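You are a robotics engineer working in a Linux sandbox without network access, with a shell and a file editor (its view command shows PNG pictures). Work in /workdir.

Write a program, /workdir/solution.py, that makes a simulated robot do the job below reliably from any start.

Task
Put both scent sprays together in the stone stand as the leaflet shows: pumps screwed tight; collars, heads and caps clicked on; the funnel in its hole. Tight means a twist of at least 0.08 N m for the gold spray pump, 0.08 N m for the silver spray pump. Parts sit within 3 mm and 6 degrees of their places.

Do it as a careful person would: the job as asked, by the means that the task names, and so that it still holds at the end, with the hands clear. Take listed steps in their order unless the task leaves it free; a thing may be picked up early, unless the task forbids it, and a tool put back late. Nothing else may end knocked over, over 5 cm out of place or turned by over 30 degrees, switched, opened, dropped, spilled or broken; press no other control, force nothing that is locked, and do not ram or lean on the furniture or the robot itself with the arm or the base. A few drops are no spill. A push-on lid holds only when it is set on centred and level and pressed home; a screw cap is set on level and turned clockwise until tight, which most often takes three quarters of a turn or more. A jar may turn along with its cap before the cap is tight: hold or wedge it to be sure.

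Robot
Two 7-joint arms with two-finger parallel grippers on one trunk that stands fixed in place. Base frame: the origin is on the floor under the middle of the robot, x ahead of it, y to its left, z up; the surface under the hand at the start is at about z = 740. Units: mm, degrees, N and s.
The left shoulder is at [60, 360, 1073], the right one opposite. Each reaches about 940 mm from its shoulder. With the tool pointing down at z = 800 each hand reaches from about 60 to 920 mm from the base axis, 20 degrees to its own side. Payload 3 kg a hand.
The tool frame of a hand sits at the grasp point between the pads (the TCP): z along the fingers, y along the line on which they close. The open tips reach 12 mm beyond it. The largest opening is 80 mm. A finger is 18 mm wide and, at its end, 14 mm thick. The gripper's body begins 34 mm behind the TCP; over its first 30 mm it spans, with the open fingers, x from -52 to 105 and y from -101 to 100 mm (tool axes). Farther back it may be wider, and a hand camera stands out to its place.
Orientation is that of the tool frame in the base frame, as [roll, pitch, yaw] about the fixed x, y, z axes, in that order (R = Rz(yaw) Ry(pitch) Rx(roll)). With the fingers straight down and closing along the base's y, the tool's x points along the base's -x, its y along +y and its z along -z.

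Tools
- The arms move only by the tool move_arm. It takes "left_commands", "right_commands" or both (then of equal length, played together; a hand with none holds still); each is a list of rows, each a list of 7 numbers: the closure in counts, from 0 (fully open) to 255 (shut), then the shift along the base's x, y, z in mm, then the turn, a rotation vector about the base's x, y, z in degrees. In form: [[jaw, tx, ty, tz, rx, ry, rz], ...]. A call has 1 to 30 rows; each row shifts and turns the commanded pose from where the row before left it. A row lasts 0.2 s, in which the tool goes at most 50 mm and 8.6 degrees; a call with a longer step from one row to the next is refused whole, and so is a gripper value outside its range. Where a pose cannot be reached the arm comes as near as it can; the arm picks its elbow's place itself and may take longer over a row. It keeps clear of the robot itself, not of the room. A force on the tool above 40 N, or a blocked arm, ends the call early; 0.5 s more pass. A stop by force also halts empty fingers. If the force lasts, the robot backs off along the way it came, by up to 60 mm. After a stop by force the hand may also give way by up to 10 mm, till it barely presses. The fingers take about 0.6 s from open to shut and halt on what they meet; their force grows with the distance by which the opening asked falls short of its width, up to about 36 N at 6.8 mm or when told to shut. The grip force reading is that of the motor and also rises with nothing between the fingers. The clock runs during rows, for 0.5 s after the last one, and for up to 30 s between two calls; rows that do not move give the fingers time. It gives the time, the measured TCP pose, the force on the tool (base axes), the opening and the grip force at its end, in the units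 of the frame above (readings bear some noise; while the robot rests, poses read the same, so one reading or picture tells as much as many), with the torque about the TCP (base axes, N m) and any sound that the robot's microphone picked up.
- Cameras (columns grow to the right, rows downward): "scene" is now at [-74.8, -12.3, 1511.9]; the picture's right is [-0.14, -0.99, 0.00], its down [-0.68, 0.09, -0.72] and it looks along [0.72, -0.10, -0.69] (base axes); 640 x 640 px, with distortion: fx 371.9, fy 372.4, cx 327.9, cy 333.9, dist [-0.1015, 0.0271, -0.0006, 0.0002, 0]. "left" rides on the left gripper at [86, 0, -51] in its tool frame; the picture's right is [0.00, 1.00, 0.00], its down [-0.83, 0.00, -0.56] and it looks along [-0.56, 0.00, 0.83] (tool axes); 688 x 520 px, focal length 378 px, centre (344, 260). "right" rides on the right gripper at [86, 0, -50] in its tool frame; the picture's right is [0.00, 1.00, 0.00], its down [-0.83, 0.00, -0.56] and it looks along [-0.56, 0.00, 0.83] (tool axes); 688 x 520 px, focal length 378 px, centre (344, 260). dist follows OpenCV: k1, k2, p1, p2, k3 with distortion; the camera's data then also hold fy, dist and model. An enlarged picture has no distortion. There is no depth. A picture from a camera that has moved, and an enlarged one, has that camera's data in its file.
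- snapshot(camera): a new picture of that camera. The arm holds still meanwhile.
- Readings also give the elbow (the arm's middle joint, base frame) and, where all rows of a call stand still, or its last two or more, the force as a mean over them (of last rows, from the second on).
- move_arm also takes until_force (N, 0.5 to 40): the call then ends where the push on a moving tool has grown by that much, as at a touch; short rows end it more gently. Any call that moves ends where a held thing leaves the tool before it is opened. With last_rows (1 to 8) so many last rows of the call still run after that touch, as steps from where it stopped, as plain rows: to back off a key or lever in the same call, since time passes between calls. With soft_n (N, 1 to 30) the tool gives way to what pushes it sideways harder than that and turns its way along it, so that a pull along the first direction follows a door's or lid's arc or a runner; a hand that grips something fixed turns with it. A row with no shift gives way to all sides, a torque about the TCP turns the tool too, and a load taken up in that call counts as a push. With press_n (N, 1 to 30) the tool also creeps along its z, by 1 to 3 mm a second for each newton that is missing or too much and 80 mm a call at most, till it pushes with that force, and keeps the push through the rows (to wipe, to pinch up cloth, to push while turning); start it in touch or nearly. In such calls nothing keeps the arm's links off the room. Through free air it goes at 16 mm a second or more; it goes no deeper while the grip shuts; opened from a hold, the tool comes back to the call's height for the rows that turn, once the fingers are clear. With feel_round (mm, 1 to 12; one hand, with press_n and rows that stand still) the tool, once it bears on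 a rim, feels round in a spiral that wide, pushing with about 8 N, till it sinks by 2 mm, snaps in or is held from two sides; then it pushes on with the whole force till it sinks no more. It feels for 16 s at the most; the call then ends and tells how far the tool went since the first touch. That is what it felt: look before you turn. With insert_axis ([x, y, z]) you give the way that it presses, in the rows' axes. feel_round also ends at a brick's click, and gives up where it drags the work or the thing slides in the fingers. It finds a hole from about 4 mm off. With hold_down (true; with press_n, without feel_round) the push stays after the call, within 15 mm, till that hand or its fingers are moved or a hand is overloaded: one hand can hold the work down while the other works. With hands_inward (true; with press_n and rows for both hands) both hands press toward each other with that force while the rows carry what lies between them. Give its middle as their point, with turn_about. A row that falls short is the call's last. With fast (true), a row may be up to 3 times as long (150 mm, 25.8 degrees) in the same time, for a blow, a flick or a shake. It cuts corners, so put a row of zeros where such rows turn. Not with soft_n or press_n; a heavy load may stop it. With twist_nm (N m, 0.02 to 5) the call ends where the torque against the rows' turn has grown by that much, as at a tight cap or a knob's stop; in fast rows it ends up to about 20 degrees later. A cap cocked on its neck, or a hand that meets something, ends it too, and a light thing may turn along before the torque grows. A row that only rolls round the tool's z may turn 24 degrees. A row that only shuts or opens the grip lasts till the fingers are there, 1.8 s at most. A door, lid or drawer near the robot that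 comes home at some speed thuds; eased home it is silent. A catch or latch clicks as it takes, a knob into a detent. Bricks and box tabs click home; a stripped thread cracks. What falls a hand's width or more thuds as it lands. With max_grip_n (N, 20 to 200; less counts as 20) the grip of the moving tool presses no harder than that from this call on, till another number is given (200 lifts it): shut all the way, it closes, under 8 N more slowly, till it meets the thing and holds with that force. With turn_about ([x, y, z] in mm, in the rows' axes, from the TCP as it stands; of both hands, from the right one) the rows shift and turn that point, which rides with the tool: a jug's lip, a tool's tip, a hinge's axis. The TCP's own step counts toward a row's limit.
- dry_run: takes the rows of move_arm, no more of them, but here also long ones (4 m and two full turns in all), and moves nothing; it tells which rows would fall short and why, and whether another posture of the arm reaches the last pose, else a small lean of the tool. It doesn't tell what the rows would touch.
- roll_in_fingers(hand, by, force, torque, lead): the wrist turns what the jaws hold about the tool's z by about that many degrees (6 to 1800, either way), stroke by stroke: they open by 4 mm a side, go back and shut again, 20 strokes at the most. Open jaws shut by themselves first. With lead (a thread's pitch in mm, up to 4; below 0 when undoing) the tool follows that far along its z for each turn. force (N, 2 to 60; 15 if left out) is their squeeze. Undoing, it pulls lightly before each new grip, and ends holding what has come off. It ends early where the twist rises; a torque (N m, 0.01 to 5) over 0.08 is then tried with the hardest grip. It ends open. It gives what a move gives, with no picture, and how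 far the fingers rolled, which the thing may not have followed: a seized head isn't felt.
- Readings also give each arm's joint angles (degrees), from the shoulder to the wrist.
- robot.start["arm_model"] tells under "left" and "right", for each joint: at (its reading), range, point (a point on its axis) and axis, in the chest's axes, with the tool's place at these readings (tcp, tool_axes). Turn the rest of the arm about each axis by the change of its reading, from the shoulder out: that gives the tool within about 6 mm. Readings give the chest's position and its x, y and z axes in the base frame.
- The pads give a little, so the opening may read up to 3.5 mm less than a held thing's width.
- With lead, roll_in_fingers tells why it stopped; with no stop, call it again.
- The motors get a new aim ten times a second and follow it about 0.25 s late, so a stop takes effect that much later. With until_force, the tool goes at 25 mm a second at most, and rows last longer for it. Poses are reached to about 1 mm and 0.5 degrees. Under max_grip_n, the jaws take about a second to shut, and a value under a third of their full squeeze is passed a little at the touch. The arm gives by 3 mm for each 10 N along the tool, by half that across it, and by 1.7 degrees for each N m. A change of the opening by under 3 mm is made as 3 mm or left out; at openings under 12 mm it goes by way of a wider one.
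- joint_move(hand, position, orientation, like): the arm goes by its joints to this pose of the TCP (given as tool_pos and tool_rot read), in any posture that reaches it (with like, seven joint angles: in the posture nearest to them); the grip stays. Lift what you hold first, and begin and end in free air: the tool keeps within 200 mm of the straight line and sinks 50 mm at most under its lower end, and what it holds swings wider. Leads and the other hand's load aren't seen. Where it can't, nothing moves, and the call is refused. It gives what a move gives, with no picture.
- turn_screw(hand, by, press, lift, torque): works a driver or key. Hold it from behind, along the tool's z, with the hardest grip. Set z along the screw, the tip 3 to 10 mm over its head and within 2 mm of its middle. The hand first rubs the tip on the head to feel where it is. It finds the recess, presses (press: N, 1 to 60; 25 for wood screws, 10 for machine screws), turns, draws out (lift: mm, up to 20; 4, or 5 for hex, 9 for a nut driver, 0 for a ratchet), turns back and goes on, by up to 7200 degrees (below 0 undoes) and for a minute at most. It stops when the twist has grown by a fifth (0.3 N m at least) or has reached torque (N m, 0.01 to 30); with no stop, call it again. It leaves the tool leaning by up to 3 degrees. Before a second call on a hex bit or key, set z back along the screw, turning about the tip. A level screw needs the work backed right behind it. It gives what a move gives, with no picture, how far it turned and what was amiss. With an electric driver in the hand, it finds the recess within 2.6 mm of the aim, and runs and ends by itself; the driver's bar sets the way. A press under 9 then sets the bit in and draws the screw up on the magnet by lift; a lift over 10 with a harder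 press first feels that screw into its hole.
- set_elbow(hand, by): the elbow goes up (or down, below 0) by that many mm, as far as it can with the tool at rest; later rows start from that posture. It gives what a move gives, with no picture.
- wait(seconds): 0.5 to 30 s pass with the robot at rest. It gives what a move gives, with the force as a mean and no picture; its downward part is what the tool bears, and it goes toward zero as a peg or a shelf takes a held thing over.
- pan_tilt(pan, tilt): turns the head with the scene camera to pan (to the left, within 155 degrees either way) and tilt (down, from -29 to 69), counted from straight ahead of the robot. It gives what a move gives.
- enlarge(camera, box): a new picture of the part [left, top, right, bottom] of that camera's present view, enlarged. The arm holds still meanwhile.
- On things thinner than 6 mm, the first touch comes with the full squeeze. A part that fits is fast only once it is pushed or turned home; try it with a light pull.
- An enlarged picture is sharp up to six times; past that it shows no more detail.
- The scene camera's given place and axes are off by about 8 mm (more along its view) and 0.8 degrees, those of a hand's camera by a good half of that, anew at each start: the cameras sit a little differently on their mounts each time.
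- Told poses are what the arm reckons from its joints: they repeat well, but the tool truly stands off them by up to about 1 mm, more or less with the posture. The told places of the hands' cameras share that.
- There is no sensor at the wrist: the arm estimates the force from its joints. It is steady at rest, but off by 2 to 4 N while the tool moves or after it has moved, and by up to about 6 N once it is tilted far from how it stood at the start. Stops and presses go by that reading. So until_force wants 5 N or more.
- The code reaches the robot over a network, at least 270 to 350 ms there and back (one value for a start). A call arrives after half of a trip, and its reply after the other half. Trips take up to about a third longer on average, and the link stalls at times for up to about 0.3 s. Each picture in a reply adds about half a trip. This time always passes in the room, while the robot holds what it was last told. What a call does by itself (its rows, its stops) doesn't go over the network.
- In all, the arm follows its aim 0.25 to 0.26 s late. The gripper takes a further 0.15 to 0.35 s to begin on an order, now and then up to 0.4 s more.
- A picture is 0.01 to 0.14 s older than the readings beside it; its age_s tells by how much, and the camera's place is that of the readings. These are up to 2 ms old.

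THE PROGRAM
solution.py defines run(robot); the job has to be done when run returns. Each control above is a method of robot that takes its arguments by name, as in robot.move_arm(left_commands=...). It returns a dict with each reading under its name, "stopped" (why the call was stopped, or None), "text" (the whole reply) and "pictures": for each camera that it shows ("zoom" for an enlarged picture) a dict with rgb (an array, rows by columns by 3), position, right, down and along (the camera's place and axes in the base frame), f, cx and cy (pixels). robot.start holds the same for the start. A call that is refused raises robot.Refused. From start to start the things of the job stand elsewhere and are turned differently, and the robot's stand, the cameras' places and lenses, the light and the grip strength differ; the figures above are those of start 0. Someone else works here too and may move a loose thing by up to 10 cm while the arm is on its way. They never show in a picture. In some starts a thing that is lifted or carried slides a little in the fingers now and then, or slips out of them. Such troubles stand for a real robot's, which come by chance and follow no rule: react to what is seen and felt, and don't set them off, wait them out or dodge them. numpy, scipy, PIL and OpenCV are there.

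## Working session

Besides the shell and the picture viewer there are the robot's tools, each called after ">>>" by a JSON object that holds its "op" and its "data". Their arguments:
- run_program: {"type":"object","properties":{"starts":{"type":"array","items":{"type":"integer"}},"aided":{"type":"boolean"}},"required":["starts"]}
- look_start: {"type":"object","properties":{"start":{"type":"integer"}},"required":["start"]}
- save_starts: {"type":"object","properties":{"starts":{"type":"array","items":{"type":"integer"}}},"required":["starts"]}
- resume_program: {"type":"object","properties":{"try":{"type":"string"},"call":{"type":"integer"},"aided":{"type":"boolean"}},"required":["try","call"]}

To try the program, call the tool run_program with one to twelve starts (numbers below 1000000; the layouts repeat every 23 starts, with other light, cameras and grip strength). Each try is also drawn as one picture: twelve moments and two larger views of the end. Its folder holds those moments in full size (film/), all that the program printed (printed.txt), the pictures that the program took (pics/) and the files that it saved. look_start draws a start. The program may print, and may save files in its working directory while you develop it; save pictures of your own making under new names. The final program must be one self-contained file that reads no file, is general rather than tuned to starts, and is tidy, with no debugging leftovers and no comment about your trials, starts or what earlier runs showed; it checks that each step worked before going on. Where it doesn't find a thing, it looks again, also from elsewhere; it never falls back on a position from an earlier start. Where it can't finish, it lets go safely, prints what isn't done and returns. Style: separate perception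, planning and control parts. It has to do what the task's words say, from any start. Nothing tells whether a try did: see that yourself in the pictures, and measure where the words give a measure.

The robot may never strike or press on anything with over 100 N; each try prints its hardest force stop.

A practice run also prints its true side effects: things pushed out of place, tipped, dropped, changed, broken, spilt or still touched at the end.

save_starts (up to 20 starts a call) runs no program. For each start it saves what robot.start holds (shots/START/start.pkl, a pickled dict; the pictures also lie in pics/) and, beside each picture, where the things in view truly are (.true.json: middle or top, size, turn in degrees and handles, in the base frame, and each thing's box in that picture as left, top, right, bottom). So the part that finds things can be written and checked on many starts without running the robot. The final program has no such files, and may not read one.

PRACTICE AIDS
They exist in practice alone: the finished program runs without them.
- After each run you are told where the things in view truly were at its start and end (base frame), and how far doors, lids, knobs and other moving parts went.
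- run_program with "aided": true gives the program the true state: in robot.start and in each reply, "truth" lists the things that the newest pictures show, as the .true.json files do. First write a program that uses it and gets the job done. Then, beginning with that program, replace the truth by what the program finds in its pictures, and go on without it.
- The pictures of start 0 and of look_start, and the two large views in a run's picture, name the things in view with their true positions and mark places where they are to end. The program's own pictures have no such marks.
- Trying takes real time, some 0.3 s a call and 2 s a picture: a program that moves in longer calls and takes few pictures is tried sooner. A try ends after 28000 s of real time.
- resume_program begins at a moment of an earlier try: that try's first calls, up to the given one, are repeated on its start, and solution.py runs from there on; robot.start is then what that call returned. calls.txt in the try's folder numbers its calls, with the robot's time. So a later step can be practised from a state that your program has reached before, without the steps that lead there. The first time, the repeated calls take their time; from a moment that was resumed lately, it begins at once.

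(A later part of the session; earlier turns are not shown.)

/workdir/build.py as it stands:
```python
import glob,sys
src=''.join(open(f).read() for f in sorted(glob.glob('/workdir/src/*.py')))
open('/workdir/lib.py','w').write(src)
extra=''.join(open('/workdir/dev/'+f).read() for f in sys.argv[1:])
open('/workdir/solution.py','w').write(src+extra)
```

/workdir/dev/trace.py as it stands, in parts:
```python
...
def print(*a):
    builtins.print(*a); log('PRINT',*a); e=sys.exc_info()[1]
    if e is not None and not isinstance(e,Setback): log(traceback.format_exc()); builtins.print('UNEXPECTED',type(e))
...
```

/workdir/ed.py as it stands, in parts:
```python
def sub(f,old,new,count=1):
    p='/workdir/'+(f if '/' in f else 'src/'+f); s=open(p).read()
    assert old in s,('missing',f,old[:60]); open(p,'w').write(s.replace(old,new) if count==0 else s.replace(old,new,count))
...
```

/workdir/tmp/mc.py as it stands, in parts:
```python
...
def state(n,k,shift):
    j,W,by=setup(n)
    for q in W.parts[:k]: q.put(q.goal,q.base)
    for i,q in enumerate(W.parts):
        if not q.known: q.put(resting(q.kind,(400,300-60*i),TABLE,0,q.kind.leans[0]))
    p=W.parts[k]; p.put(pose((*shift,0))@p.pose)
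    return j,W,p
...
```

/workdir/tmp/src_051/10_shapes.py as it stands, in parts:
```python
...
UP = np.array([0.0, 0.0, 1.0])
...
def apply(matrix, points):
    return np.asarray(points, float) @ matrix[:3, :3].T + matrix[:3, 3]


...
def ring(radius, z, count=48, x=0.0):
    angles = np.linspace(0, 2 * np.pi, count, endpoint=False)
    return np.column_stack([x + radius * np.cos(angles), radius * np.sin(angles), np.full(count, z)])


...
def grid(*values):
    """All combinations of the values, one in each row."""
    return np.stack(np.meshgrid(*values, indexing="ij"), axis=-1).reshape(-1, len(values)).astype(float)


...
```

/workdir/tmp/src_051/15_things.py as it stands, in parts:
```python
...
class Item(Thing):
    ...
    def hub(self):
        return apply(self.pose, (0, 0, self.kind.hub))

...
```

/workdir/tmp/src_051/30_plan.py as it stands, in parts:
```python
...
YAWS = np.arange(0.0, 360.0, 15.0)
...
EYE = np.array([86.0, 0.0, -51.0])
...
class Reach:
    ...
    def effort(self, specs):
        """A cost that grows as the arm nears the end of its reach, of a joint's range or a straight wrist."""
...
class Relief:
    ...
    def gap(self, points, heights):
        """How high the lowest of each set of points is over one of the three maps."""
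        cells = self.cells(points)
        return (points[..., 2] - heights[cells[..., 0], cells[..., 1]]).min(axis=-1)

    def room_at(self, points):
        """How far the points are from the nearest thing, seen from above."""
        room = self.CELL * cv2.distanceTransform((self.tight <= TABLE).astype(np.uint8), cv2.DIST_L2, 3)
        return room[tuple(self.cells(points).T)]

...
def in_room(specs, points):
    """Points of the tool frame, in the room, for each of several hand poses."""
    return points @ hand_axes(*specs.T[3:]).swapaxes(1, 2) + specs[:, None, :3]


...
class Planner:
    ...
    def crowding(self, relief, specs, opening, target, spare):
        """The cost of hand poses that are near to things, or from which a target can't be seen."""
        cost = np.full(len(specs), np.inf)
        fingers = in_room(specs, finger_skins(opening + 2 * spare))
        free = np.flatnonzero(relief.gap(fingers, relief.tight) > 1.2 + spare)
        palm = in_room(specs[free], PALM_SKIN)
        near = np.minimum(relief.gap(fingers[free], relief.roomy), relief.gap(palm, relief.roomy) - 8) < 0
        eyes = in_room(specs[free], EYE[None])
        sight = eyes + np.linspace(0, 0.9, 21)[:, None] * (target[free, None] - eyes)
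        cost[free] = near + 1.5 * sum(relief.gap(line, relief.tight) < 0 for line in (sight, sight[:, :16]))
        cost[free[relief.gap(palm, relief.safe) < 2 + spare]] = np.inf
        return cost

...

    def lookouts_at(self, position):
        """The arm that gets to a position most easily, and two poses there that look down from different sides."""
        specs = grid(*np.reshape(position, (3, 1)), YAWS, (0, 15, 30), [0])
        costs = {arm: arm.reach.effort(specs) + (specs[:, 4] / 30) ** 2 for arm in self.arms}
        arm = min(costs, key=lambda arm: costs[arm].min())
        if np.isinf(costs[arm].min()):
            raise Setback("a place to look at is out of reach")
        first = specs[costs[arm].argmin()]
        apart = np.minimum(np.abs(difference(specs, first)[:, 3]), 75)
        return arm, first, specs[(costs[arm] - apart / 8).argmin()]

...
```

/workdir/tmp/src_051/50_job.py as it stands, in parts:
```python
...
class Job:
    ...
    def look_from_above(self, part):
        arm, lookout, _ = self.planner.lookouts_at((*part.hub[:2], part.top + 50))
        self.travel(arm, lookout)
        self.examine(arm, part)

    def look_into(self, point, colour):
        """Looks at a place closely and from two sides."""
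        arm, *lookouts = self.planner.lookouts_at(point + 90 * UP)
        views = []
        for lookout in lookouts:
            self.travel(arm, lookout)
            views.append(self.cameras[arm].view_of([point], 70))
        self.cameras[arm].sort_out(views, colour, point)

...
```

```bash
cd /workdir && cat src/00_head.py src/15_things.py
```

```text
"""Puts two scent sprays together in their stone stand, as the leaflet shows.

The file has five parts:
  1. Shapes      what the things and the hand look like
  2. Perception  finds things in pictures by fitting these shapes to edges
  3. Planning    chooses arm, grip and way so that nothing is hit
  4. Control     moves the arms
  5. The job     the steps of the leaflet, each of them checked

Lengths are in mm and angles in degrees. A pose is a 4 x 4 matrix.
"""
import copy
import functools
import itertools
import math
from dataclasses import dataclass

import cv2
import numpy as np
from numpy.linalg import inv as inverse
from scipy.spatial import ConvexHull
from scipy.spatial.transform import Rotation


TABLE, TALLEST = 740.0, 111.0
WORK_AREA = np.array([[260.0, -660.0], [1060.0, 660.0]])


@dataclass(frozen=True)
class Kind:
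    """What is known beforehand of a kind of thing."""
    shape: Shape
    hub: float              # height of the middle of its coloured bulk
    step: float             # how finely to search for it
    leans: tuple = (0,)     # how its axis can lean when it rests on a flat top
    period: float = 0       # the turn about its axis after which it looks the same; 0 if round
    zones: tuple = ()       # (from, to, width): where along its axis it can be gripped
    free: float = 0         # over its seat by this much, it is clear of everything
    entry: float = 0        # over its seat by this much, it may catch on a rim
    loose: float = 0        # over its seat by this much at most, it has gone in
    home: float = 2.8       # over its seat by this much at most, as seen, it is all the way down
    landing: float = 0      # over its seat by this much, it is let go
    fastening: str = "rest"

    @property
    def turn_step(self):
        """How finely to search for the way it is turned."""
        return math.degrees(2.2 * self.step / np.linalg.norm(self.shape.corners - (0, 0, self.hub), axis=1).max())


KINDS = {
    "leaflet": Kind(LEAFLET, 130, 8, period=360),
    "stand": Kind(STAND, 20, 4, period=360),
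    "rack": Kind(RACK, 35, 5, period=180),
    "flacon": Kind(FLACON, 34, 2.5, (0, 90), 90, ((24, 58, 34),), free=18, entry=18, loose=2),
    "pump": Kind(PUMP, 57, 1.8, (90,), 0, ((50, 63, 21),),
                 free=60, entry=20, loose=8.5, landing=4, fastening="screw"),
    "collar": Kind(COLLAR, 7, 1.5, (0, 107, 180), 0, ((4, 15, 27.3), (0, 4, 34)),
                   free=24, entry=15, loose=4, fastening="click"),
    "head": Kind(HEAD, 9, 1.0, (0, 90, 180), 0, ((0, 15, 14),), free=8, entry=7, loose=6.7, fastening="click"),
    "cap": Kind(CAP, 21, 2.0, (0, 90, 180), 0, ((3, 35, 34),),
                free=30, entry=11, loose=7, home=4.5, fastening="click"),
    "funnel": Kind(FUNNEL, 31, 1.5, (67, 180), 0, ((28, 36, 30),), free=15, entry=15, loose=2),
}


def resting(kind, xy, level, yaw, lean):
    """The pose of a thing that rests on a level with its hub over xy."""
    rotation = turn([0, 0, yaw]) @ turn([0, lean, 0])
    hub = rotation[:, 2] * kind.hub
    return pose((xy[0] - hub[0], xy[1] - hub[1], level - (kind.shape.corners @ rotation[2]).min()), rotation)


class Thing:
    """Something in the room. Its pose is kept relative to what carries it, if anything does."""

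    def __init__(self, shape, carrier=None, offset=None):
        self.shape, self.carrier, self.offset = shape, carrier, offset

    @property
    def known(self):
        return self.offset is not None and (self.carrier is None or self.carrier.known)

    @property
    def pose(self):
        return self.offset if self.carrier is None else self.carrier.pose @ self.offset

    def put(self, place, carrier=None):
        self.carrier = carrier
        self.offset = place if carrier is None else inverse(carrier.pose) @ place

    def contains(self, point):
        return any(piece.distance(apply(inverse(self.pose), point)) < 0 for piece in self.shape.pieces)

    def rides_on(self, other):
        return self.carrier is not None and (self.carrier is other or self.carrier.rides_on(other))


class Item(Thing):
    """A thing of the job. A part has a seat: a position on its base."""

    def __init__(self, name, colour, base=None, seat=None):
        self.name, self.colour, self.kind = name, colour, KINDS[name.split()[-1]]
        super().__init__(self.kind.shape)
        self.base, self.seat = base, seat
        self.last_pose = None
        self.lost_by_seat = False
        self.in_heap = False    # it lies on or against others, where one look doesn't find it
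        self.locked = False     # it was heard to snap or felt to be tight, or needs neither
        self.fastened = False   # and was then seen in its place

    @property
    def hub(self):
        return apply(self.pose, (0, 0, self.kind.hub))

    @property
    def top(self):
        return apply(self.pose, self.shape.corners)[:, 2].max()

    @property
    def bottom(self):
        return apply(self.pose, self.shape.corners)[:, 2].min()

    @property
    def goal(self):
        return self.base.pose @ pose(self.seat)

    def off_seat(self):
        """How far it is beside its seat, how far above it, and how much it leans."""
        miss = self.pose[:3, 3] - self.goal[:3, 3]
        return math.hypot(*miss[:2]), miss[2], lean_of(self.pose)

    def is_engaged(self):
        """Whether it is lower than the rims on which it could have caught."""
        return self.off_seat()[1] < self.kind.entry - 2

    def is_on_seat(self):
        """Whether it has gone into or onto its seat, fastened or not."""
        beside, above, lean = self.off_seat()
        return (self.is_engaged() or above < self.kind.loose) and above > -3 and beside < 2.5 and lean < 12

    def found_at(self, place):
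        self.put(place)
        if self.base and self.base.known and self.is_on_seat():
            self.put(place, self.base)
        else:
            self.locked = self.fastened = False

    def lose(self):
        if self.known:
            self.last_pose = self.pose
            if self.base and self.base.known and self.off_seat()[0] < 80:
                self.lost_by_seat = True
        self.carrier, self.offset, self.in_heap = None, None, False


class World:
    """The things on the table. The parts are listed in the order of the leaflet's steps."""

    def __init__(self):
        self.leaflet, self.rack, self.stand = Item("leaflet", None), Item("rack", "gold"), Item("stone stand", "grey")
        pink = Item("pink flacon", "red", self.stand, (POCKET_PLACES[0], 0, POCKET_FLOOR))
        blue = Item("blue flacon", "blue", self.stand, (POCKET_PLACES[1], 0, POCKET_FLOOR))
        self.parts = [pink, blue]
        for kind, height in (("pump", 13.6), ("collar", 62), ("head", 79)):
            self.parts += [Item("gold " + kind, "gold", pink, (0, 0, height)),
                           Item("silver " + kind, "grey", blue, (0, 0, height))]
        self.parts += [Item("red cap", "red", pink, (0, 0, 66)), Item("blue cap", "blue", blue, (0, 0, 66)),
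                       Item("funnel", "grey", self.stand, (HOLE_PLACE, 0, STAND_HEIGHT - SPOUT))]
        self.items = [self.leaflet, self.rack, self.stand] + self.parts
        self.leaflet_evidence = 0.0
        self.glimpses = []      # patches in which nothing was made out: (colour, eye, a point on the line of sight)

    def known(self):
        return [item for item in self.items if item.known]

    def loose(self):
        return [part for part in self.parts if part.known and part.carrier is None]

    def forget(self, colour):
        """Gives up the loose parts of a colour, so that they are told apart afresh."""
        for part in self.loose():
            if part.colour == colour:
                part.lose()

    def with_riders(self, item):
        return [item] + [other for other in self.items if other.rides_on(item)]

    def whole(self, item):
        """The shape of a thing together with all that sits on it."""
        members = [(item.shape, pose())]
        for rider in self.with_riders(item)[1:]:
            place = rider.offset if rider.carrier is item else rider.carrier.offset @ rider.offset
            members.append((rider.shape, place))
        return joined(members, max(item.kind.step / 1.6, 1.5)) if members[1:] else item.shape
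```

```bash
cd /workdir && python3 - <<'E'
from ed import sub
f='src/30_plan.py'
sub(f,'''        eyes = in_room(specs[free], EYE[None])
        sight = eyes + np.linspace(0, 0.9, 21)[:, None] * (target[free, None] - eyes)
        cost[free] = near + 1.5 * sum(relief.gap(line, relief.tight) < 0 for line in (sight, sight[:, :16]))
''','''        cost[free] = near + 1.5 * relief.blindness(specs[free], target[free])
''')
sub(f,'''    def room_at(self, points):''','''    def blindness(self, specs, targets):
        """From 0 to 2, how much is in the way between the camera and its target, for each of several hand poses."""
        eyes = in_room(specs, EYE[None])
        sight = eyes + np.linspace(0, 0.9, 21)[:, None] * (targets[..., None, :] - eyes)
        return sum(self.gap(line, self.tight) < 0 for line in (sight, sight[:, :16]))

    def room_at(self, points):''')
sub(f,'''    def lookouts_at(self, position):
        """The arm that gets to a position most easily, and two poses there that look down from different sides."""
        specs = grid(*np.reshape(position, (3, 1)), YAWS, (0, 15, 30), [0])
        costs = {arm: arm.reach.effort(specs) + (specs[:, 4] / 30) ** 2 for arm in self.arms}
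''','''    def lookouts_at(self, point, height, part=None):
        """The arm that gets over a point most easily, and two poses there that see it from different sides."""
        specs, relief = grid(*point[:2, None], [height], YAWS, (0, 15, 30), [0]), self.relief(part)
        hidden = sum(relief.blindness(specs, target) for target in point + ring(12, 0, 6))
        costs = {arm: arm.reach.effort(specs) + (specs[:, 4] / 30) ** 2 + hidden / 2 for arm in self.arms}
''')
f='src/50_job.py'
sub(f,"self.planner.lookouts_at((*part.hub[:2], part.top + 50))","self.planner.lookouts_at(part.hub, part.top + 50, part)")
sub(f,"self.planner.lookouts_at(point + 90 * UP)","self.planner.lookouts_at(point, point[2] + 90)")
E
grep -n "lookouts_at" -r src dev tmp/*.py | grep -v final_cand; cat dev/seatdrop.py; cat tmp/mc5.py; cat src/40_arm.py
```

```text
src/50_job.py:117:        arm, lookout, _ = self.planner.lookouts_at(part.hub, part.top + 50, part)
src/50_job.py:123:        arm, *lookouts = self.planner.lookouts_at(point, point[2] + 90)
src/30_plan.py:374:    def lookouts_at(self, point, height, part=None):

# stress test: every part is let fall once over or beside its seat
_dropped=set(); _lu=Job.line_up; _rng=[]
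def _line_up(s,arm,part,yaw,height,tol):
    if not _rng: _rng.append(np.random.default_rng(int(arm.robot.start['pictures']['left']['rgb'].sum())))
    if part not in _dropped:
        _dropped.add(part); a=_rng[0].uniform(0,6.3); d=_rng[0].choice([0,3,25,50] if 'head' in part.name else [0,25,50,70])
        spec=arm.spec+(d*math.cos(a),d*math.sin(a),0,0,0,0)
        if d>10: s.travel(arm,spec)
        else: arm.move(spec)
        arm.open_to(arm.opening+8); arm.run([[arm.jaw,0,0,0,0,0,0]]*4); arm.rise(25); arm.open_to(0)
        arm.robot.snapshot(camera=arm.side); log('#### DROPPED',part.name,d,round(part.off_seat()[1]),_tr(part.name))
        raise Setback(f'let fall {d}')
    _lu(s,arm,part,yaw,height,tol)
Job.line_up=_line_up
_probed=set(); _adv=Job.advance
def _advance(s,part):
    if part not in _probed and part.known and part.carrier is None and PROBE:
        _probed.add(part); last=part.pose; part.offset=None
        b={'grey':s.world.stand,'gold':s.world.rack}.get(part.colour)
        for pt in [apply(part.goal,(part.kind.hub+5)*UP)]+([apply(b.pose,((-60,-20,20,65)[(len(_probed)+int(last[0,3]))%4],0,b.top-TABLE+18))] if b else []):
            part.offset=part.carrier=None; s.attempt(s.look_into,pt,part.colour)
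            if part.known: print('#### PROBE FOUND',part.name,part.hub.round(),'true',last[:3,3].round())
        part.put(last); part.in_heap=False
    _adv(s,part)
Job.advance=_advance
PROBE=True
from mc import *
def chain(j,p,most=6):
    out=[]
    for _ in range(most):
        m=j.planner.plan(p,ANYWHERE)
        if m is None: return out+['NONE']
        if m.aim=='seat': return out+['seat']
        P=hand_pose(m.end)@inverse(hand_pose(m.start))@p.pose
        lean=min(p.kind.leans,key=lambda l:abs(l-lean_of(P)))
        hd=heading(P[:3,2]) if 0<lean<180 else heading(P[:3,0])
        p.put(resting(p.kind,apply(P,p.kind.hub*UP)[:2],TABLE,hd,lean))
        if hasattr(j.planner,'laid'): j.planner.laid[p].append(P[:3,2])
        out.append(f'{m.aim[:2]}{lean_of(P):.0f}/{hd:.0f}')
    return out+['LOOP']
def work(n):
    rng=np.random.default_rng(n); out=[]
    for k,lean in ((n%2,90),(2+n%2,90),(4+n%2,107),(5-n%2,180),(6+n%2,90),(7-n%2,180),(8+n%2,90),(9-n%2,180),(10,67),(10,180)):
        for _ in range(200):
            j,W,p=state(n,k,(0,0))
            p.put(resting(p.kind,p.goal[:2,3]+rng.uniform(-200,200,2),TABLE,rng.uniform(0,360),lean))
            if 380<p.hub[0]<780 and j.planner.relief(p).room_at(apply(p.pose,skin(p.shape.pieces,6))).min()>25: break
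        t=time.time(); c=chain(j,p); out.append((n,p.name,lean,c)); print(n,p.name,lean,c,f'{time.time()-t:.0f}s',flush=True)
    return out
if __name__=='__main__':
    with Pool(2) as P: RR=sum(P.map(work,eval(sys.argv[1]),1),[])
# =============================================================================
# 4. Control
# =============================================================================

class Arm:
    """One arm with its gripper. Every move starts from the pose last read."""

    known, carrier = True, None

    def __init__(self, robot, side):
        self.robot, self.side, self.reach = robot, side, Reach(side)
        self.jaw, self.sounds = 0, []
        self.read(robot.start)

    def read(self, reply):
        axes = Rotation.from_euler("xyz", reply[self.side + "_tool_rot"], degrees=True).as_matrix()
        self.pose = pose(reply[self.side + "_tool_pos"], axes)
        self.opening, self.joints = reply[self.side + "_gripper_width"], reply[self.side + "_joint angles"]
        self.sounds.append(str(reply.get("heard", "")))
        return reply

    def rides_on(self, _):
        return False

    @property
    def spec(self):
        pitch, bank, yaw = Rotation.from_matrix(self.pose[:3, :3] @ DOWN).as_euler("yxz", degrees=True)
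        return self.reach.unwound([*self.pose[:3, 3], yaw, -pitch, bank])

    def hand(self):
        return [Thing(FINGER, self, place) for place in finger_poses(self.opening)] + [Thing(PALM, self, pose())]

    def rows(self, specs, step, turn_step=7.0):
        rows, here, start = [], self.pose, self.spec
        for goal in specs:
            count = math.ceil(max(math.dist(start[:3], goal[:3]) / step, math.dist(start[3:], goal[3:]) / turn_step, 1))
            for there in map(hand_pose, np.linspace(start, goal, count + 1)[1:]):
                rows.append([self.jaw, *(there - here)[:3, 3].tolist(), *turn_between(here, there).tolist()])
                here = there
            start = goal
        return rows

    def run(self, rows, **options):
        """Plays rows. Gives why they were stopped, or None."""
        for first in range(0, len(rows), 30):
            reply = self.read(self.robot.move_arm(**{self.side + "_commands": rows[first:first + 30]}, **options))
            if reply["stopped"]:
                if "left the tool" in reply["stopped"]:
                    raise Setback("it slipped out of the fingers")
                return reply["stopped"]
        return None

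    def can_follow(self, specs, other=None):
        """Whether the hand gets to these poses, once the other one has made way."""
        own, aside = self.rows(specs, 400, 40), other.rows([other.reach.rest], 600, 90) if other else []
        commands = {self.side + "_commands": [[self.jaw] + 6 * [0]] * len(aside) + own}
        if other:
            commands[other.side + "_commands"] = aside + [[other.jaw] + 6 * [0]] * len(own)
        return len(own + aside) <= 30 and "every row is in reach" in self.robot.dry_run(**commands)

    @property
    def twisted(self):
        """Whether the elbow has drifted far to one side, from where the shoulder can run into its stops."""
        return abs(self.joints[2]) > 40

    def untangle(self):
        """Rises and goes by the joints to the resting pose, with the elbow up."""
        if self.pose[2, 3] < REST[2] - 10:
            self.rise(REST[2] - self.pose[2, 3], 30)
        rest = self.reach.rest
        self.read(self.robot.joint_move(hand=self.side, position=rest[:3].tolist(),
                                        orientation=[180, 0, wrapped(180 + rest[3])], like=REST_JOINTS))

    def move(self, *specs, step=40.0):
        """Moves through free air."""
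        specs = [self.reach.unwound(spec) for spec in specs]
        stopped = self.run(self.rows(specs, step))
        if stopped or math.dist(self.pose[:3, 3], specs[-1][:3]) > 6:
            raise Setback(f"the {self.side} hand didn't get there ({stopped or 'out of reach'})")

    def feel_to(self, spec, step=4.0):
        """Moves slowly, as far as a touch. Tells whether there was one."""
        spec = self.reach.unwound(spec)
        if math.dist(spec[:3], self.spec[:3]) < 1.8:    # tiny moves come out about twice as long as asked
            spec[:3] = (spec[:3] + self.spec[:3]) / 2
        touched = self.run(self.rows([spec], step), until_force=7) is not None
        if not touched and math.dist(spec[:3], self.spec[:3]) > 6:
            raise Setback(f"the {self.side} hand doesn't reach that far")
        return touched

    def upward_rows(self, by, step):
        count = math.ceil(abs(by) / step)
        return [[self.jaw, 0, 0, by / count, 0, 0, 0] for _ in range(count)]

    def lower(self, by, step):
        """Goes straight down, as far as a touch, and the last stretch slowly."""
        slow = min(by, 9.0)
        self.run(self.upward_rows(slow - by, step) + self.upward_rows(-slow, 1.3), until_force=7)

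    def rise(self, by, step=12.0):
        self.run(self.upward_rows(max(by, 0), step))

    def open_to(self, width):
        self.jaw = round(255 * min(max(1 - width / 80, 0), 1))
        self.run([[self.jaw, 0, 0, 0, 0, 0, 0]])

    def press(self, force, rows=8, **options):
        """Pushes straight down."""
        return self.run([[self.jaw, 0, 0, 0, 0, 0, 0]] * rows, press_n=force, insert_axis=[0, 0, -1], **options)

    def screw(self, angle, lead, grip, torque):
        """Turns what the fingers hold, clockwise from above. Gives how far, and whether the torque stopped it."""
        reply = self.read(self.robot.roll_in_fingers(hand=self.side, by=angle, force=grip, torque=torque, lead=lead))
        self.jaw = round(255 * (1 - self.opening / 80))
        return reply.get("fingers rolled", 0), "torque asked" in str(reply["stopped"])

    def heard(self, sound):
        return any(sound in entry for entry in self.sounds)
```

```bash
cd /workdir && python3 build.py && cd tmp && sed -n 1,60p mc.py && cat > t51.py <<'E'
from mc import *
for n in (7,0,3,12):
    j,W,p=state(n,10,(0,0)); p.offset=None
    for pt in [apply(p.goal,36*UP)]+list(apply(W.stand.pose,grid((-60,-20,65),[0],[44]))):
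        arm,a,b=j.planner.lookouts_at(pt,pt[2]+90)
        R=j.planner.relief()
        print(n,pt.round(),arm.side,a[3:5],b[3:5],sum(R.blindness(np.array([a,b]),t) for t in pt+ring(12,0,6)))
E
OMP_NUM_THREADS=1 python3 t51.py
```

```text
import sys; sys.path.insert(0,'/workdir/tmp')
from pl import *
from multiprocessing import Pool
LAY=pickle.load(open('/workdir/tmp/layouts.pkl','rb')); R0=R(0)
def setup(n):
    j=Job(R0); W=j.world; by={i.name:i for i in W.items}
    for k,P in LAY[n].items(): by[k].put(P)
    return j,W,by
def state(n,k,shift):
    j,W,by=setup(n)
    for q in W.parts[:k]: q.put(q.goal,q.base)
    for i,q in enumerate(W.parts):
        if not q.known: q.put(resting(q.kind,(400,300-60*i),TABLE,0,q.kind.leans[0]))
    p=W.parts[k]; p.put(pose((*shift,0))@p.pose)
    return j,W,p
def verdict(j,p):
    m=j.planner.plan(p,ANYWHERE)
    if m: return m.aim,m
    if j.planner.hindrance(p): return 'neighbour',None
    m=j.planner.drag(p)
    return ('drag' if m else 'NONE'),m
def work(n):
    rng=np.random.default_rng(n); out=[]
    for k in range(10):
        got=0
        for _ in range(60):
            a=rng.uniform(0,2*np.pi); s=rng.uniform(40,100)*np.array([np.cos(a),np.sin(a)])
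            j,W,p=state(n,k,s)
            if j.planner.relief(p).room_at(apply(p.pose,skin(p.shape.pieces,6))).min()<10: continue
            got+=1
            if p.hub[0]>640 or math.dist(p.hub[:2],W.stand.hub[:2])<190: v=verdict(j,p)[0]
            else: v='seat'
            out.append((n,k,s,v,p.name,p.hub[:2].round()))
            if got==6: break
    return out
if __name__=='__main__':
    with Pool(2) as P: RR=sum(P.map(work,range(23),1),[])
    pickle.dump(RR,open('/workdir/tmp/mc.pkl','wb'))
    import collections; print(collections.Counter(r[3] for r in RR))
    for r in RR:
        if r[3] in('NONE','drag'): print(r[0],*r[3:])
7 [440.  76. 787.] right [90.  0.] [15.  0.] [0 0]
7 [569.  57. 784.] right [165.   0.] [90.  0.] [3 6]
7 [529.  63. 784.] left [285.   0.] [45.  0.] [0 0]
7 [445.  75. 784.] right [90.  0.] [15.  0.] [0 0]
0 [419. 186. 787.] left [285.   0.] [0. 0.] [0 0]
0 [491.  78. 784.] right [90.  0.] [165.   0.] [3 4]
0 [468. 111. 784.] left [240.   0.] [0. 0.] [0 0]
0 [421. 182. 784.] left [285.   0.] [0. 0.] [0 0]
3 [579. 137. 787.] left [285.   0.] [0. 0.] [0 0]
3 [468.  69. 784.] right [90.  0.] [15.  0.] [4 4]
3 [502.  90. 784.] left [285.   0.] [165.   0.] [0 1]
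3 [575. 134. 784.] left [285.   0.] [210.   0.] [0 0]
12 [762. -48. 786.] right [45. 15.] [330.  15.] [0 0]
12 [632. -52. 783.] right [30.  0.] [315.  15.] [3 3]
12 [672. -51. 783.] right [90.  0.] [300.   0.] [0 1]
12 [757. -48. 783.] right [45. 15.] [120.   0.] [0 0]
```

```bash
cd /workdir && sed -i 's/^PROBE=True/PROBE=False/' dev/seatdrop.py && python3 build.py trace.py seatdrop.py
```

```text
(no output)
```

>>> {"op": "run_program", "data": {"starts": [1,3,7,8,10,18], "aided": true}}

```text
start 1: the program ran to its end; ended at 3066 s after 1763 calls; force stops 0; side effects: sc pink cap on the floor; picture: runs/052_start1/film.png
truly, at the start (base frame, mm): stone stand middle [650.0, 65.0, 753.0], turned -95.0 degrees; pink flacon middle [618.0, 256.0, 777.0], turned 24.0 degrees; blue flacon middle [729.0, 230.0, 777.0], turned -123.0 degrees; little funnel middle [735.0, -225.0, 800.0], turned -90.0 degrees; gold spray pump middle [574.0, -85.0, 751.0], turned -47.0 degrees; gold collar middle [737.0, 333.0, 747.0], turned -24.0 degrees; gold spray head middle [572.0, -190.0, 748.0], turned 161.0 degrees; red flacon cap middle [483.0, 71.0, 758.0], turned 81.0 degrees; silver spray pump middle [749.0, -30.0, 751.0], turned 34.0 degrees; silver collar middle [743.0, 130.0, 747.0], turned 63.0 degrees; silver spray head middle [639.0, -222.0, 748.0], turned 168.0 degrees; blue flacon cap middle [741.0, 70.0, 758.0], turned 80.0 degrees
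truly, at the end (base frame, mm): stone stand middle [650.0, 66.0, 753.0], turned -95.0 degrees; pink flacon middle [655.0, 117.0, 785.0], turned -4.0 degrees; blue flacon middle [649.0, 48.0, 785.0], turned 175.0 degrees; little funnel middle [735.0, -225.0, 800.0], turned -90.0 degrees; gold spray pump middle [655.0, 117.0, 798.0], turned -163.0 degrees; gold collar middle [655.0, 117.0, 818.0], turned 23.0 degrees; gold spray head middle [655.0, 117.0, 835.0], turned 132.0 degrees; silver spray pump middle [649.0, 48.0, 798.0], turned -17.0 degrees; silver collar middle [649.0, 48.0, 818.0], turned 133.0 degrees; silver spray head middle [649.0, 48.0, 835.0], turned 30.0 degrees; blue flacon cap middle [461.0, -81.0, 758.0], turned 155.0 degrees
pink flacon: let fall 0
blue flacon: let fall 0
blue flacon: the blue flacon isn't where it was
blue flacon: the fingers met something on the way down
blue flacon: the fingers met something on the way down
blue flacon: the fingers met something on the way down
gold pump: let fall 25
silver pump: let fall 0
silver pump: the fingers met something on the way down
gold collar: let fall 70
silver collar: let fall 25
gold head: it isn't between the fingers
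gold head: let fall 50
silver head: let fall 3
red cap: let fall 25
red cap: it isn't on its seat
red cap: the red cap isn't where it was
red cap: it isn't on its seat
red cap: the red cap isn't where it was
red cap: it isn't on its seat
red cap: the red cap isn't where it was
red cap: it isn't on its seat
red cap: the red cap isn't where it was
red cap: it isn't on its seat
red cap: the red cap isn't where it was
red cap: it isn't on its seat
red cap: the red cap isn't where it was
red cap: it isn't on its seat
Not done: red cap, blue cap, funnel

start 3: the program ran to its end; ended at 2757 s after 1536 calls; force stops 0; side effects: none; picture: runs/052_start3/film.png
truly, at the start (base frame, mm): stone stand middle [520.0, 100.0, 753.0], turned 31.0 degrees; pink flacon middle [591.0, 332.0, 777.0], turned 6.0 degrees; blue flacon middle [730.0, 351.0, 777.0], turned 168.0 degrees; little funnel middle [735.0, -225.0, 800.0], turned -90.0 degrees; gold spray pump middle [597.0, -111.0, 751.0], turned 27.0 degrees; gold collar middle [687.0, 69.0, 747.0], turned -34.0 degrees; gold spray head middle [758.0, 133.0, 748.0], turned -117.0 degrees; red flacon cap middle [666.0, -214.0, 758.0], turned 51.0 degrees; silver spray pump middle [456.0, -86.0, 751.0], turned 21.0 degrees; silver collar middle [494.0, 307.0, 747.0], turned -7.0 degrees; silver spray head middle [737.0, 7.0, 748.0], turned -38.0 degrees; blue flacon cap middle [670.0, -313.0, 758.0], turned 61.0 degrees; scent spray leaflet middle [939.0, 57.0, 873.0], turned -91.0 degrees
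truly, at the end (base frame, mm): stone stand middle [520.0, 100.0, 753.0], turned 31.0 degrees; pink flacon middle [477.0, 73.0, 785.0], turned -59.0 degrees; blue flacon middle [536.0, 110.0, 785.0], turned 31.0 degrees; little funnel middle [581.0, 136.0, 768.0], turned -100.0 degrees; gold collar middle [477.0, 73.0, 818.0], turned -121.0 degrees; red flacon cap middle [477.0, 73.0, 833.0], turned -110.0 degrees; silver collar middle [536.0, 110.0, 818.0], turned -100.0 degrees; blue flacon cap middle [536.0, 110.0, 833.0], turned 60.0 degrees
pink flacon: let fall 50
pink flacon: it isn't on its seat
blue flacon: let fall 0
gold pump: let fall 50
silver pump: let fall 0
silver pump: the fingers met something on the way down
silver pump: the silver pump isn't where it was
gold collar: it isn't between the fingers
gold collar: let fall 25
silver collar: let fall 25
gold head: let fall 0
gold head: the gold head isn't where it was
gold head: the gold head isn't where it was
gold head: the gold head isn't where it was
gold head: the gold head isn't where it was
gold head: the gold head isn't where it was
silver head: let fall 3
red cap: let fall 25
blue cap: let fall 50
funnel: let fall 0
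Both sprays are put together.

start 7: the program ran to its end; ended at 1894 s after 997 calls; force stops 0; side effects: none; picture: runs/052_start7/film.png
truly, at the start (base frame, mm): stone stand middle [508.0, 64.0, 753.0], turned 171.0 degrees; pink flacon middle [627.0, 188.0, 777.0], turned -7.0 degrees; blue flacon middle [769.0, 370.0, 777.0], turned 16.0 degrees; little funnel middle [785.0, -275.0, 800.0], turned -90.0 degrees; gold spray pump middle [673.0, 44.0, 751.0], turned 113.0 degrees; gold collar middle [711.0, 134.0, 747.0], turned 90.0 degrees; gold spray head middle [733.0, -21.0, 748.0], turned 132.0 degrees; red flacon cap middle [686.0, -157.0, 758.0], turned 78.0 degrees; silver spray pump middle [767.0, 53.0, 751.0], turned 62.0 degrees; silver collar middle [706.0, 340.0, 747.0], turned 144.0 degrees; silver spray head middle [590.0, -19.0, 748.0], turned -173.0 degrees; blue flacon cap middle [712.0, -71.0, 758.0], turned -123.0 degrees
truly, at the end (base frame, mm): stone stand middle [508.0, 64.0, 753.0], turned 171.0 degrees; pink flacon middle [560.0, 56.0, 785.0], turned -9.0 degrees; blue flacon middle [490.0, 67.0, 785.0], turned 169.0 degrees; little funnel middle [785.0, -275.0, 800.0], turned -90.0 degrees; gold collar middle [560.0, 56.0, 818.0], turned 75.0 degrees; gold spray head middle [560.0, 56.0, 835.0], turned -155.0 degrees; red flacon cap middle [686.0, -157.0, 758.0], turned 78.0 degrees; silver spray pump middle [490.0, 67.0, 798.0], turned -64.0 degrees; silver collar middle [490.0, 67.0, 818.0], turned -55.0 degrees; silver spray head middle [901.0, 122.0, 747.0], turned 2.0 degrees; blue flacon cap middle [712.0, -71.0, 758.0], turned -123.0 degrees
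pink flacon: let fall 0
pink flacon: the pink flacon isn't where it was
blue flacon: let fall 50
blue flacon: it slipped out of the fingers
gold pump: it isn't between the fingers
gold pump: let fall 25
silver pump: let fall 25
gold collar: let fall 0
silver collar: let fall 50
gold head: let fall 0
gold head: the gold head isn't where it was
gold head: it isn't on its seat
silver head: let fall 50
silver head: there is no room for the hand
silver head: there is no room for the hand
silver head: there is no room for the hand
silver head: there is no room for the hand
silver head: there is no room for the hand
silver head: there is no room for the hand
silver head: there is no room for the hand
silver head: there is no room for the hand
silver head: there is no room for the hand
Not done: silver head, red cap, blue cap, funnel

start 8: the program ran to its end; ended at 840 s after 444 calls; force stops 0; side effects: none; picture: runs/052_start8/film.png
truly, at the start (base frame, mm): stone stand middle [711.0, 71.0, 753.0], turned 171.0 degrees; pink flacon middle [596.0, 232.0, 777.0], turned 72.0 degrees; blue flacon middle [733.0, 296.0, 777.0], turned 102.0 degrees; little funnel middle [735.0, -225.0, 800.0], turned -90.0 degrees; gold spray pump middle [518.0, 71.0, 751.0], turned -146.0 degrees; gold collar middle [438.0, 232.0, 747.0], turned 109.0 degrees; gold spray head middle [518.0, 284.0, 748.0], turned 38.0 degrees; red flacon cap middle [626.0, -237.0, 758.0], turned 92.0 degrees; silver spray pump middle [567.0, -45.0, 751.0], turned -103.0 degrees; silver collar middle [790.0, 233.0, 747.0], turned -36.0 degrees; silver spray head middle [738.0, 164.0, 748.0], turned -110.0 degrees; blue flacon cap middle [780.0, -71.0, 758.0], turned -5.0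 degrees
truly, at the end (base frame, mm): stone stand middle [707.0, 71.0, 753.0], turned 171.0 degrees; pink flacon middle [759.0, 62.0, 785.0], turned 81.0 degrees; blue flacon middle [689.0, 74.0, 785.0], turned -99.0 degrees; little funnel middle [735.0, -225.0, 800.0], turned -90.0 degrees; gold spray pump middle [814.0, 36.0, 750.0], turned -23.0 degrees; gold collar middle [438.0, 232.0, 747.0], turned 109.0 degrees; gold spray head middle [518.0, 284.0, 748.0], turned 38.0 degrees; red flacon cap middle [626.0, -237.0, 758.0], turned 92.0 degrees; silver spray pump middle [567.0, -45.0, 751.0], turned -103.0 degrees; silver collar middle [790.0, 233.0, 747.0], turned -36.0 degrees; silver spray head middle [738.0, 164.0, 748.0], turned -110.0 degrees; blue flacon cap middle [440.0, 21.0, 758.0], turned 24.0 degrees
pink flacon: let fall 0
pink flacon: it isn't between the fingers
pink flacon: the right hand didn't get there (out of reach)
blue flacon: let fall 50
gold pump: the fingers met something on the way down
gold pump: let fall 70
gold pump: it isn't between the fingers
gold pump: there is no room for the hand
gold pump: there is no room for the hand
gold pump: there is no room for the hand
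gold pump: there is no room for the hand
gold pump: there is no room for the hand
gold pump: there is no room for the hand
Not done: gold pump, silver pump, gold collar, silver collar, gold head, silver head, red cap, blue cap, funnel

start 10: the program ran to its end; ended at 2028 s after 1206 calls; force stops 0; side effects: none; picture: runs/052_start10/film.png
truly, at the start (base frame, mm): stone stand middle [621.0, 208.0, 753.0], turned 0.0 degrees; pink flacon middle [676.0, 298.0, 777.0], turned -126.0 degrees; blue flacon middle [446.0, 204.0, 777.0], turned 56.0 degrees; little funnel middle [735.0, -175.0, 800.0], turned -90.0 degrees; gold spray pump middle [456.0, -28.0, 751.0], turned 147.0 degrees; gold collar middle [753.0, 331.0, 747.0], turned -120.0 degrees; gold spray head middle [564.0, -197.0, 748.0], turned 128.0 degrees; red flacon cap middle [657.0, -196.0, 758.0], turned -97.0 degrees; silver spray pump middle [635.0, -117.0, 751.0], turned -57.0 degrees; silver collar middle [709.0, 414.0, 747.0], turned -167.0 degrees; silver spray head middle [632.0, 24.0, 748.0], turned -111.0 degrees; blue flacon cap middle [693.0, 98.0, 758.0], turned -158.0 degrees; scent spray leaflet middle [938.0, 42.0, 873.0], turned -81.0 degrees
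truly, at the end (base frame, mm): stone stand middle [621.0, 208.0, 753.0], turned 0.0 degrees; pink flacon middle [569.0, 208.0, 785.0], turned -180.0 degrees; blue flacon middle [639.0, 208.0, 785.0], turned 0.0 degrees; little funnel middle [691.0, 207.0, 768.0], turned -140.0 degrees; gold collar middle [569.0, 208.0, 818.0], turned -136.0 degrees; red flacon cap middle [569.0, 208.0, 833.0], turned 76.0 degrees; blue flacon cap middle [639.0, 208.0, 833.0], turned -160.0 degrees
pink flacon: let fall 25
blue flacon: let fall 50
gold pump: let fall 0
silver pump: let fall 0
gold collar: let fall 0
silver collar: let fall 25
gold head: let fall 3
silver head: let fall 3
red cap: let fall 70
blue cap: let fall 50
funnel: let fall 25
Both sprays are put together.

start 18: the program ran to its end; ended at 2408 s after 1377 calls; force stops 0; side effects: none; picture: runs/052_start18/film.png
truly, at the start (base frame, mm): stone stand middle [670.0, 48.0, 753.0], turned 93.0 degrees; pink flacon middle [810.0, 129.0, 777.0], turned 169.0 degrees; blue flacon middle [794.0, 218.0, 777.0], turned 44.0 degrees; little funnel middle [785.0, -275.0, 800.0], turned -90.0 degrees; gold spray pump middle [651.0, -148.0, 751.0], turned -59.0 degrees; gold collar middle [631.0, 198.0, 747.0], turned -176.0 degrees; gold spray head middle [643.0, -268.0, 748.0], turned -46.0 degrees; red flacon cap middle [582.0, -3.0, 758.0], turned 125.0 degrees; silver spray pump middle [892.0, -191.0, 751.0], turned 179.0 degrees; silver collar middle [572.0, 249.0, 747.0], turned -97.0 degrees; silver spray head middle [695.0, 239.0, 748.0], turned 139.0 degrees; blue flacon cap middle [824.0, -84.0, 758.0], turned -47.0 degrees
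truly, at the end (base frame, mm): stone stand middle [668.0, 48.0, 753.0], turned 91.0 degrees; pink flacon middle [669.0, -4.0, 785.0], turned 0.0 degrees; blue flacon middle [668.0, 65.0, 785.0], turned 1.0 degrees; little funnel middle [666.0, 118.0, 768.0], turned -75.0 degrees; red flacon cap middle [669.0, -4.0, 833.0], turned 145.0 degrees; silver collar middle [668.0, 65.0, 818.0], turned -137.0 degrees; blue flacon cap middle [668.0, 65.0, 833.0], turned 49.0 degrees
pink flacon: let fall 0
blue flacon: let fall 25
gold pump: let fall 50
silver pump: let fall 0
gold collar: let fall 0
gold collar: the gold collar isn't where it was
gold collar: its seat isn't where it was
silver collar: let fall 50
gold head: let fall 25
silver head: let fall 0
red cap: let fall 25
red cap: its seat isn't where it was
pink flacon: the pink flacon isn't where it was
blue cap: let fall 0
blue cap: the blue cap isn't where it was
funnel: let fall 25
Both sprays are put together.
```

```bash
cd /workdir && python3 build.py && grep -n "DROPPED gold pump" -A90 runs/052_start8/log.txt | cut -c1-230 | grep -v "^[0-9]*-  \[" | head -70; cat tmp/t50.py
```

```text
269:#### DROPPED gold pump 70 125 T[814.0, 36.0] [735.0, 765.0] tilt90
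270-PRINT gold pump: let fall 70
273- recog v87 ['gold pump'] a215 -> 0.50 gold pump [828.4, 72.2, 751.8] lean 92.1 hd -111.7 T[814.0, 36.0] [735.0, 765.0] tilt90 (2.1s)
274-== search_for gold pump
278- any v89 gold pump at [805.  18. 748.] -> 0.50 [826.3, 69.8, 751.7] lean 92.2 hd -112.8 hub [804.  17. 750.] T[814.0, 36.0] [735.0, 765.0] tilt90 (13.0s)
279-== approach gold pump 
280-plan gold pump: NONE (5.5s)
281-== look_from_above gold pump
283- track gold pump v90 s0.57 moved 0.23 [826.7, 69.8, 750.4] lean 91.0 hd -113.0 T[814.0, 36.0] [735.0, 765.0] tilt90 
284-plan gold pump: NONE (5.4s)
285-== make_room gold pump
286-plan blue cap: right stopover slant 15.0 o[ 6.92  0.   28.84] c0.0 start [782.2 -67.9 769.6  15.   15.    0. ] end [440.5  19.5 769.6 135.   15.    0. ] (6.4s)
287-== approach blue cap 
288-plan blue cap: right stopover slant 15.0 o[ 6.92  0.   28.84] c0.0 start [782.2 -67.9 769.6  15.   15.    0. ] end [440.5  19.5 769.6 135.   15.    0. ] (6.4s)
290- recog v92 ['blue cap'] a1178 -> 0.71 blue cap [778.6, -71.3, 739.6] lean 0.0 hd -0.9 T[780.0, -71.0] [740.0, 777.0] tilt0 
291- track blue cap v93 s0.74 moved 0.96 [779.1, -71.2, 738.8] lean 0.0 hd -4.0 T[780.0, -71.0] [740.0, 777.0] tilt0 
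295- track blue cap v94 s0.21 moved None [779.1, -71.2, 738.8] lean 0.0 hd -4.0 T[716.0, 0.0] [740.0, 777.0] tilt0 
296-PRINT gold pump: it isn't between the fingers
299- recog v96 ['blue cap'] a1121 -> 0.68 blue cap [716.2, -1.4, 739.9] lean 0.0 hd -0.9 T[716.0, 0.0] [740.0, 777.0] tilt0 
300-== approach gold pump 
301-plan gold pump: NONE (5.9s)
302-== look_from_above gold pump
304- track gold pump v97 s0.65 moved 1.08 [826.1, 69.6, 749.1] lean 89.7 hd -113.5 T[814.0, 36.0] [735.0, 765.0] tilt90 
305-plan gold pump: NONE (5.3s)
306-== make_room gold pump
307-plan blue cap: right stopover slant 7.5 o[ 3.49  0.   29.52] c0.2 start [716.2  -1.8 769.7  90.    7.5   0. ] end [440.2  19.7 769.7 120.    7.5   0. ] (3.2s)
308-== approach blue cap 
309-plan blue cap: right stopover slant 7.5 o[ 3.49  0.   29.52] c0.2 start [716.2  -1.8 769.7  90.    7.5   0. ] end [440.2  19.7 769.7 120.    7.5   0. ] (3.3s)
311- recog v99 ['blue cap'] a1328 -> 0.67 blue cap [715.8, -1.9, 739.7] lean 0.0 hd -1.0 T[716.0, 0.0] [740.0, 777.0] tilt0 
312- track blue cap v100 s0.71 moved 0.65 [715.8, -1.6, 739.2] lean 0.0 hd 2.1 T[716.0, 0.0] [740.0, 777.0] tilt0 
316- track blue cap v101 s0.74 moved 0.73 [715.7, -0.9, 739.2] lean 0.0 hd 2.3 T[716.0, 0.0] [740.0, 777.0] tilt0 
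318- taken o[ 3.15 -0.   30.3 ] 
319-== set_down right blue cap 
327-== approach gold pump 
328-plan gold pump: NONE (5.8s)
329-== look_from_above gold pump
332- track gold pump v102 s0.66 moved 1.27 [827.3, 69.6, 748.8] lean 89.7 hd -113.5 T[814.0, 36.0] [735.0, 765.0] tilt90 
333-plan gold pump: NONE (5.4s)
334-== make_room gold pump
335-plan gold pump: NONE (4.0s)
336-PRINT gold pump: there is no room for the hand
337-== search_for gold pump
341- recog v104 ['gold pump', 'gold collar', 'gold head'] a215 -> 0.53 gold pump [829.6, 72.4, 750.1] lean 91.9 hd -111.8 T[814.0, 36.0] [735.0, 765.0] tilt90 (3.6s)
342- recog v105 ['gold collar', 'gold head'] a216 -> 0.17 gold collar [663.8, -600.7, 755.0] lean 180.0 hd -179.9 T[438.0, 232.0] [740.0, 755.0] tilt0 
343- recog v106 ['gold collar', 'gold head'] a267 -> 0.15 gold collar [707.1, -614.8, 755.0] lean 180.0 hd 180.0 T[438.0, 232.0] [740.0, 755.0] tilt0 
344- recog v107 ['gold collar', 'gold head'] a110 -> 0.16 gold head [1014.0, -621.6, 747.0] lean 89.6 hd 177.8 T[518.0, 284.0] [740.0, 756.0] tilt0 
345- recog v109 ['gold collar', 'gold head'] a126 -> 0.14 gold collar [947.7, -600.1, 740.0] lean 0.0 hd 0.0 T[438.0, 232.0] [740.0, 755.0] tilt0 
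348- recog v111 ['gold collar', 'gold head'] a318 -> 0.72 gold head [517.8, 281.3, 739.6] lean 0.0 hd 1.2 T[518.0, 284.0] [740.0, 756.0] tilt0 
354- GONE silver head v114 
355- recog v115 ['silver head'] a93 -> 0.54 silver head [735.1, 160.1, 739.9] lean 0.0 hd -0.0 T[738.0, 164.0] [740.0, 756.0] tilt0 
358- recog v117 ['gold collar'] a683 -> 0.80 gold collar [438.2, 234.7, 739.9] lean 0.0 hd -0.1 T[438.0, 232.0] [740.0, 755.0] tilt0 
359-== approach gold pump 
import sys; sys.path.insert(0,'/workdir/tmp'); sys.path.insert(0,'/workdir')
from rv import *
from pl import R
np.set_printoptions(precision=1,suppress=True,linewidth=200)
for run,k in (('50:3',91),('50:14',75),('50:8',92)):
    V=load(run); r=V[k]; j=Job(R(0)); by={i.name:i for i in j.world.items}
    for i in j.world.items:
        P,c=r['world'][i.name]; i.put(P,by.get(c))
    p=by['gold pump']; m=j.planner.drag(p); print(run,p.hub,m and (m.arm.side,m.start,m.end-m.start), j.world.rack.pose[:2,3])
```

```bash
cd /workdir && grep -n "DROPPED silver head" -A70 runs/052_start7/log.txt | cut -c1-230 | grep -v "^[0-9]*-  \[" | head -40; grep -h "^leaflet" runs/052_start7/log.txt runs/052_start8/log.txt | cut -c1-150; sed -n 1,200p src/10_shapes.py | grep -n -i -A14 "^PAD_\|^HAND_BODY"
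```

```text
828:#### DROPPED silver head 50 55 T[901.0, 122.0] [740.0, 754.0] tilt90
829-PRINT silver head: let fall 50
838- recog v248 ['silver head'] a94 -> 0.53 silver head [901.7, 131.4, 747.1] lean 90.0 hd -90.8 T[901.0, 122.0] [740.0, 754.0] tilt90 
839-== approach silver head 
840-plan silver head: NONE (5.1s)
841-== look_from_above silver head
843- recog v250 ['silver head'] a80 -> 0.54 silver head [900.7, 130.3, 747.1] lean 90.2 hd -90.1 T[901.0, 122.0] [740.0, 754.0] tilt90 
844- track silver head v251 s0.60 moved 0.09 [900.6, 130.4, 747.1] lean 90.0 hd -90.6 T[901.0, 122.0] [740.0, 754.0] tilt90 
845-plan silver head: NONE (4.9s)
846-== make_room silver head
847-plan silver head: NONE (3.5s)
848-PRINT silver head: there is no room for the hand
849-== search_for silver head
853- any v253 silver head at [899. 123. 752.] -> 0.51 [900.9, 130.0, 746.6] lean 89.6 hd -91.1 hub [901. 121. 747.] T[901.0, 122.0] [740.0, 754.0] tilt90 (7.4s)
854-== approach silver head 
855-plan silver head: NONE (5.3s)
856-== look_from_above silver head
858- track silver head v254 s0.62 moved 0.84 [901.5, 130.4, 747.0] lean 89.9 hd -90.4 T[901.0, 122.0] [740.0, 754.0] tilt90 
859-plan silver head: NONE (5.1s)
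860-== make_room silver head
861-plan silver head: NONE (3.6s)
862-PRINT silver head: there is no room for the hand
863-== approach silver head 
864-plan silver head: NONE (4.9s)
865-== look_from_above silver head
867- track silver head v255 s0.59 moved 0.78 [900.8, 130.4, 746.8] lean 90.0 hd -90.4 T[901.0, 122.0] [740.0, 754.0] tilt90 
868-plan silver head: NONE (5.6s)
869-== make_room silver head
870-plan silver head: NONE (4.1s)
871-PRINT silver head: there is no room for the hand
872-== search_for silver head
875- recog v257 ['funnel'] a687 -> 0.68 funnel [786.4, -273.2, 782.4] lean 0.0 hd 0.1 T[785.0, -275.0] [782.0, 818.0] tilt0 (1.4s)
876- recog v258 ['silver head'] a70 -> 0.53 silver head [903.5, 131.9, 747.1] lean 89.8 hd -90.9 T[901.0, 122.0] [740.0, 754.0] tilt90 
877-== approach silver head 
878-plan silver head: NONE (4.8s)
879-== look_from_above silver head
881- recog v260 ['silver head'] a92 -> 0.55 silver head [900.3, 130.3, 747.1] lean 90.3 hd -90.3 T[901.0, 122.0] [740.0, 754.0] tilt90 
882- track silver head v261 s0.61 moved 0.03 [900.4, 130.3, 747.1] lean 90.0 hd -90.5 T[901.0, 122.0] [740.0, 754.0] tilt90 
883-plan silver head: NONE (5.4s)
884-== make_room silver head
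leaflet 0.74 [1004.8, 11.0, 739.3] lean 0.0 hd -1.2  (1.1s)
leaflet 0.68 [1003.4, 10.1, 740.0] lean 0.0 hd -1.3  (1.1s)
leaflet 0.76 [1004.9, 13.3, 740.7] lean 0.0 hd -1.3  (1.0s)
leaflet 0.73 [948.1, 89.0, 740.4] lean 0.0 hd -2.0  
leaflet 0.62 [943.2, 82.0, 740.0] lean 0.0 hd -2.1  (1.0s)
leaflet 0.78 [947.5, 88.9, 741.0] lean 0.0 hd -2.2  
```

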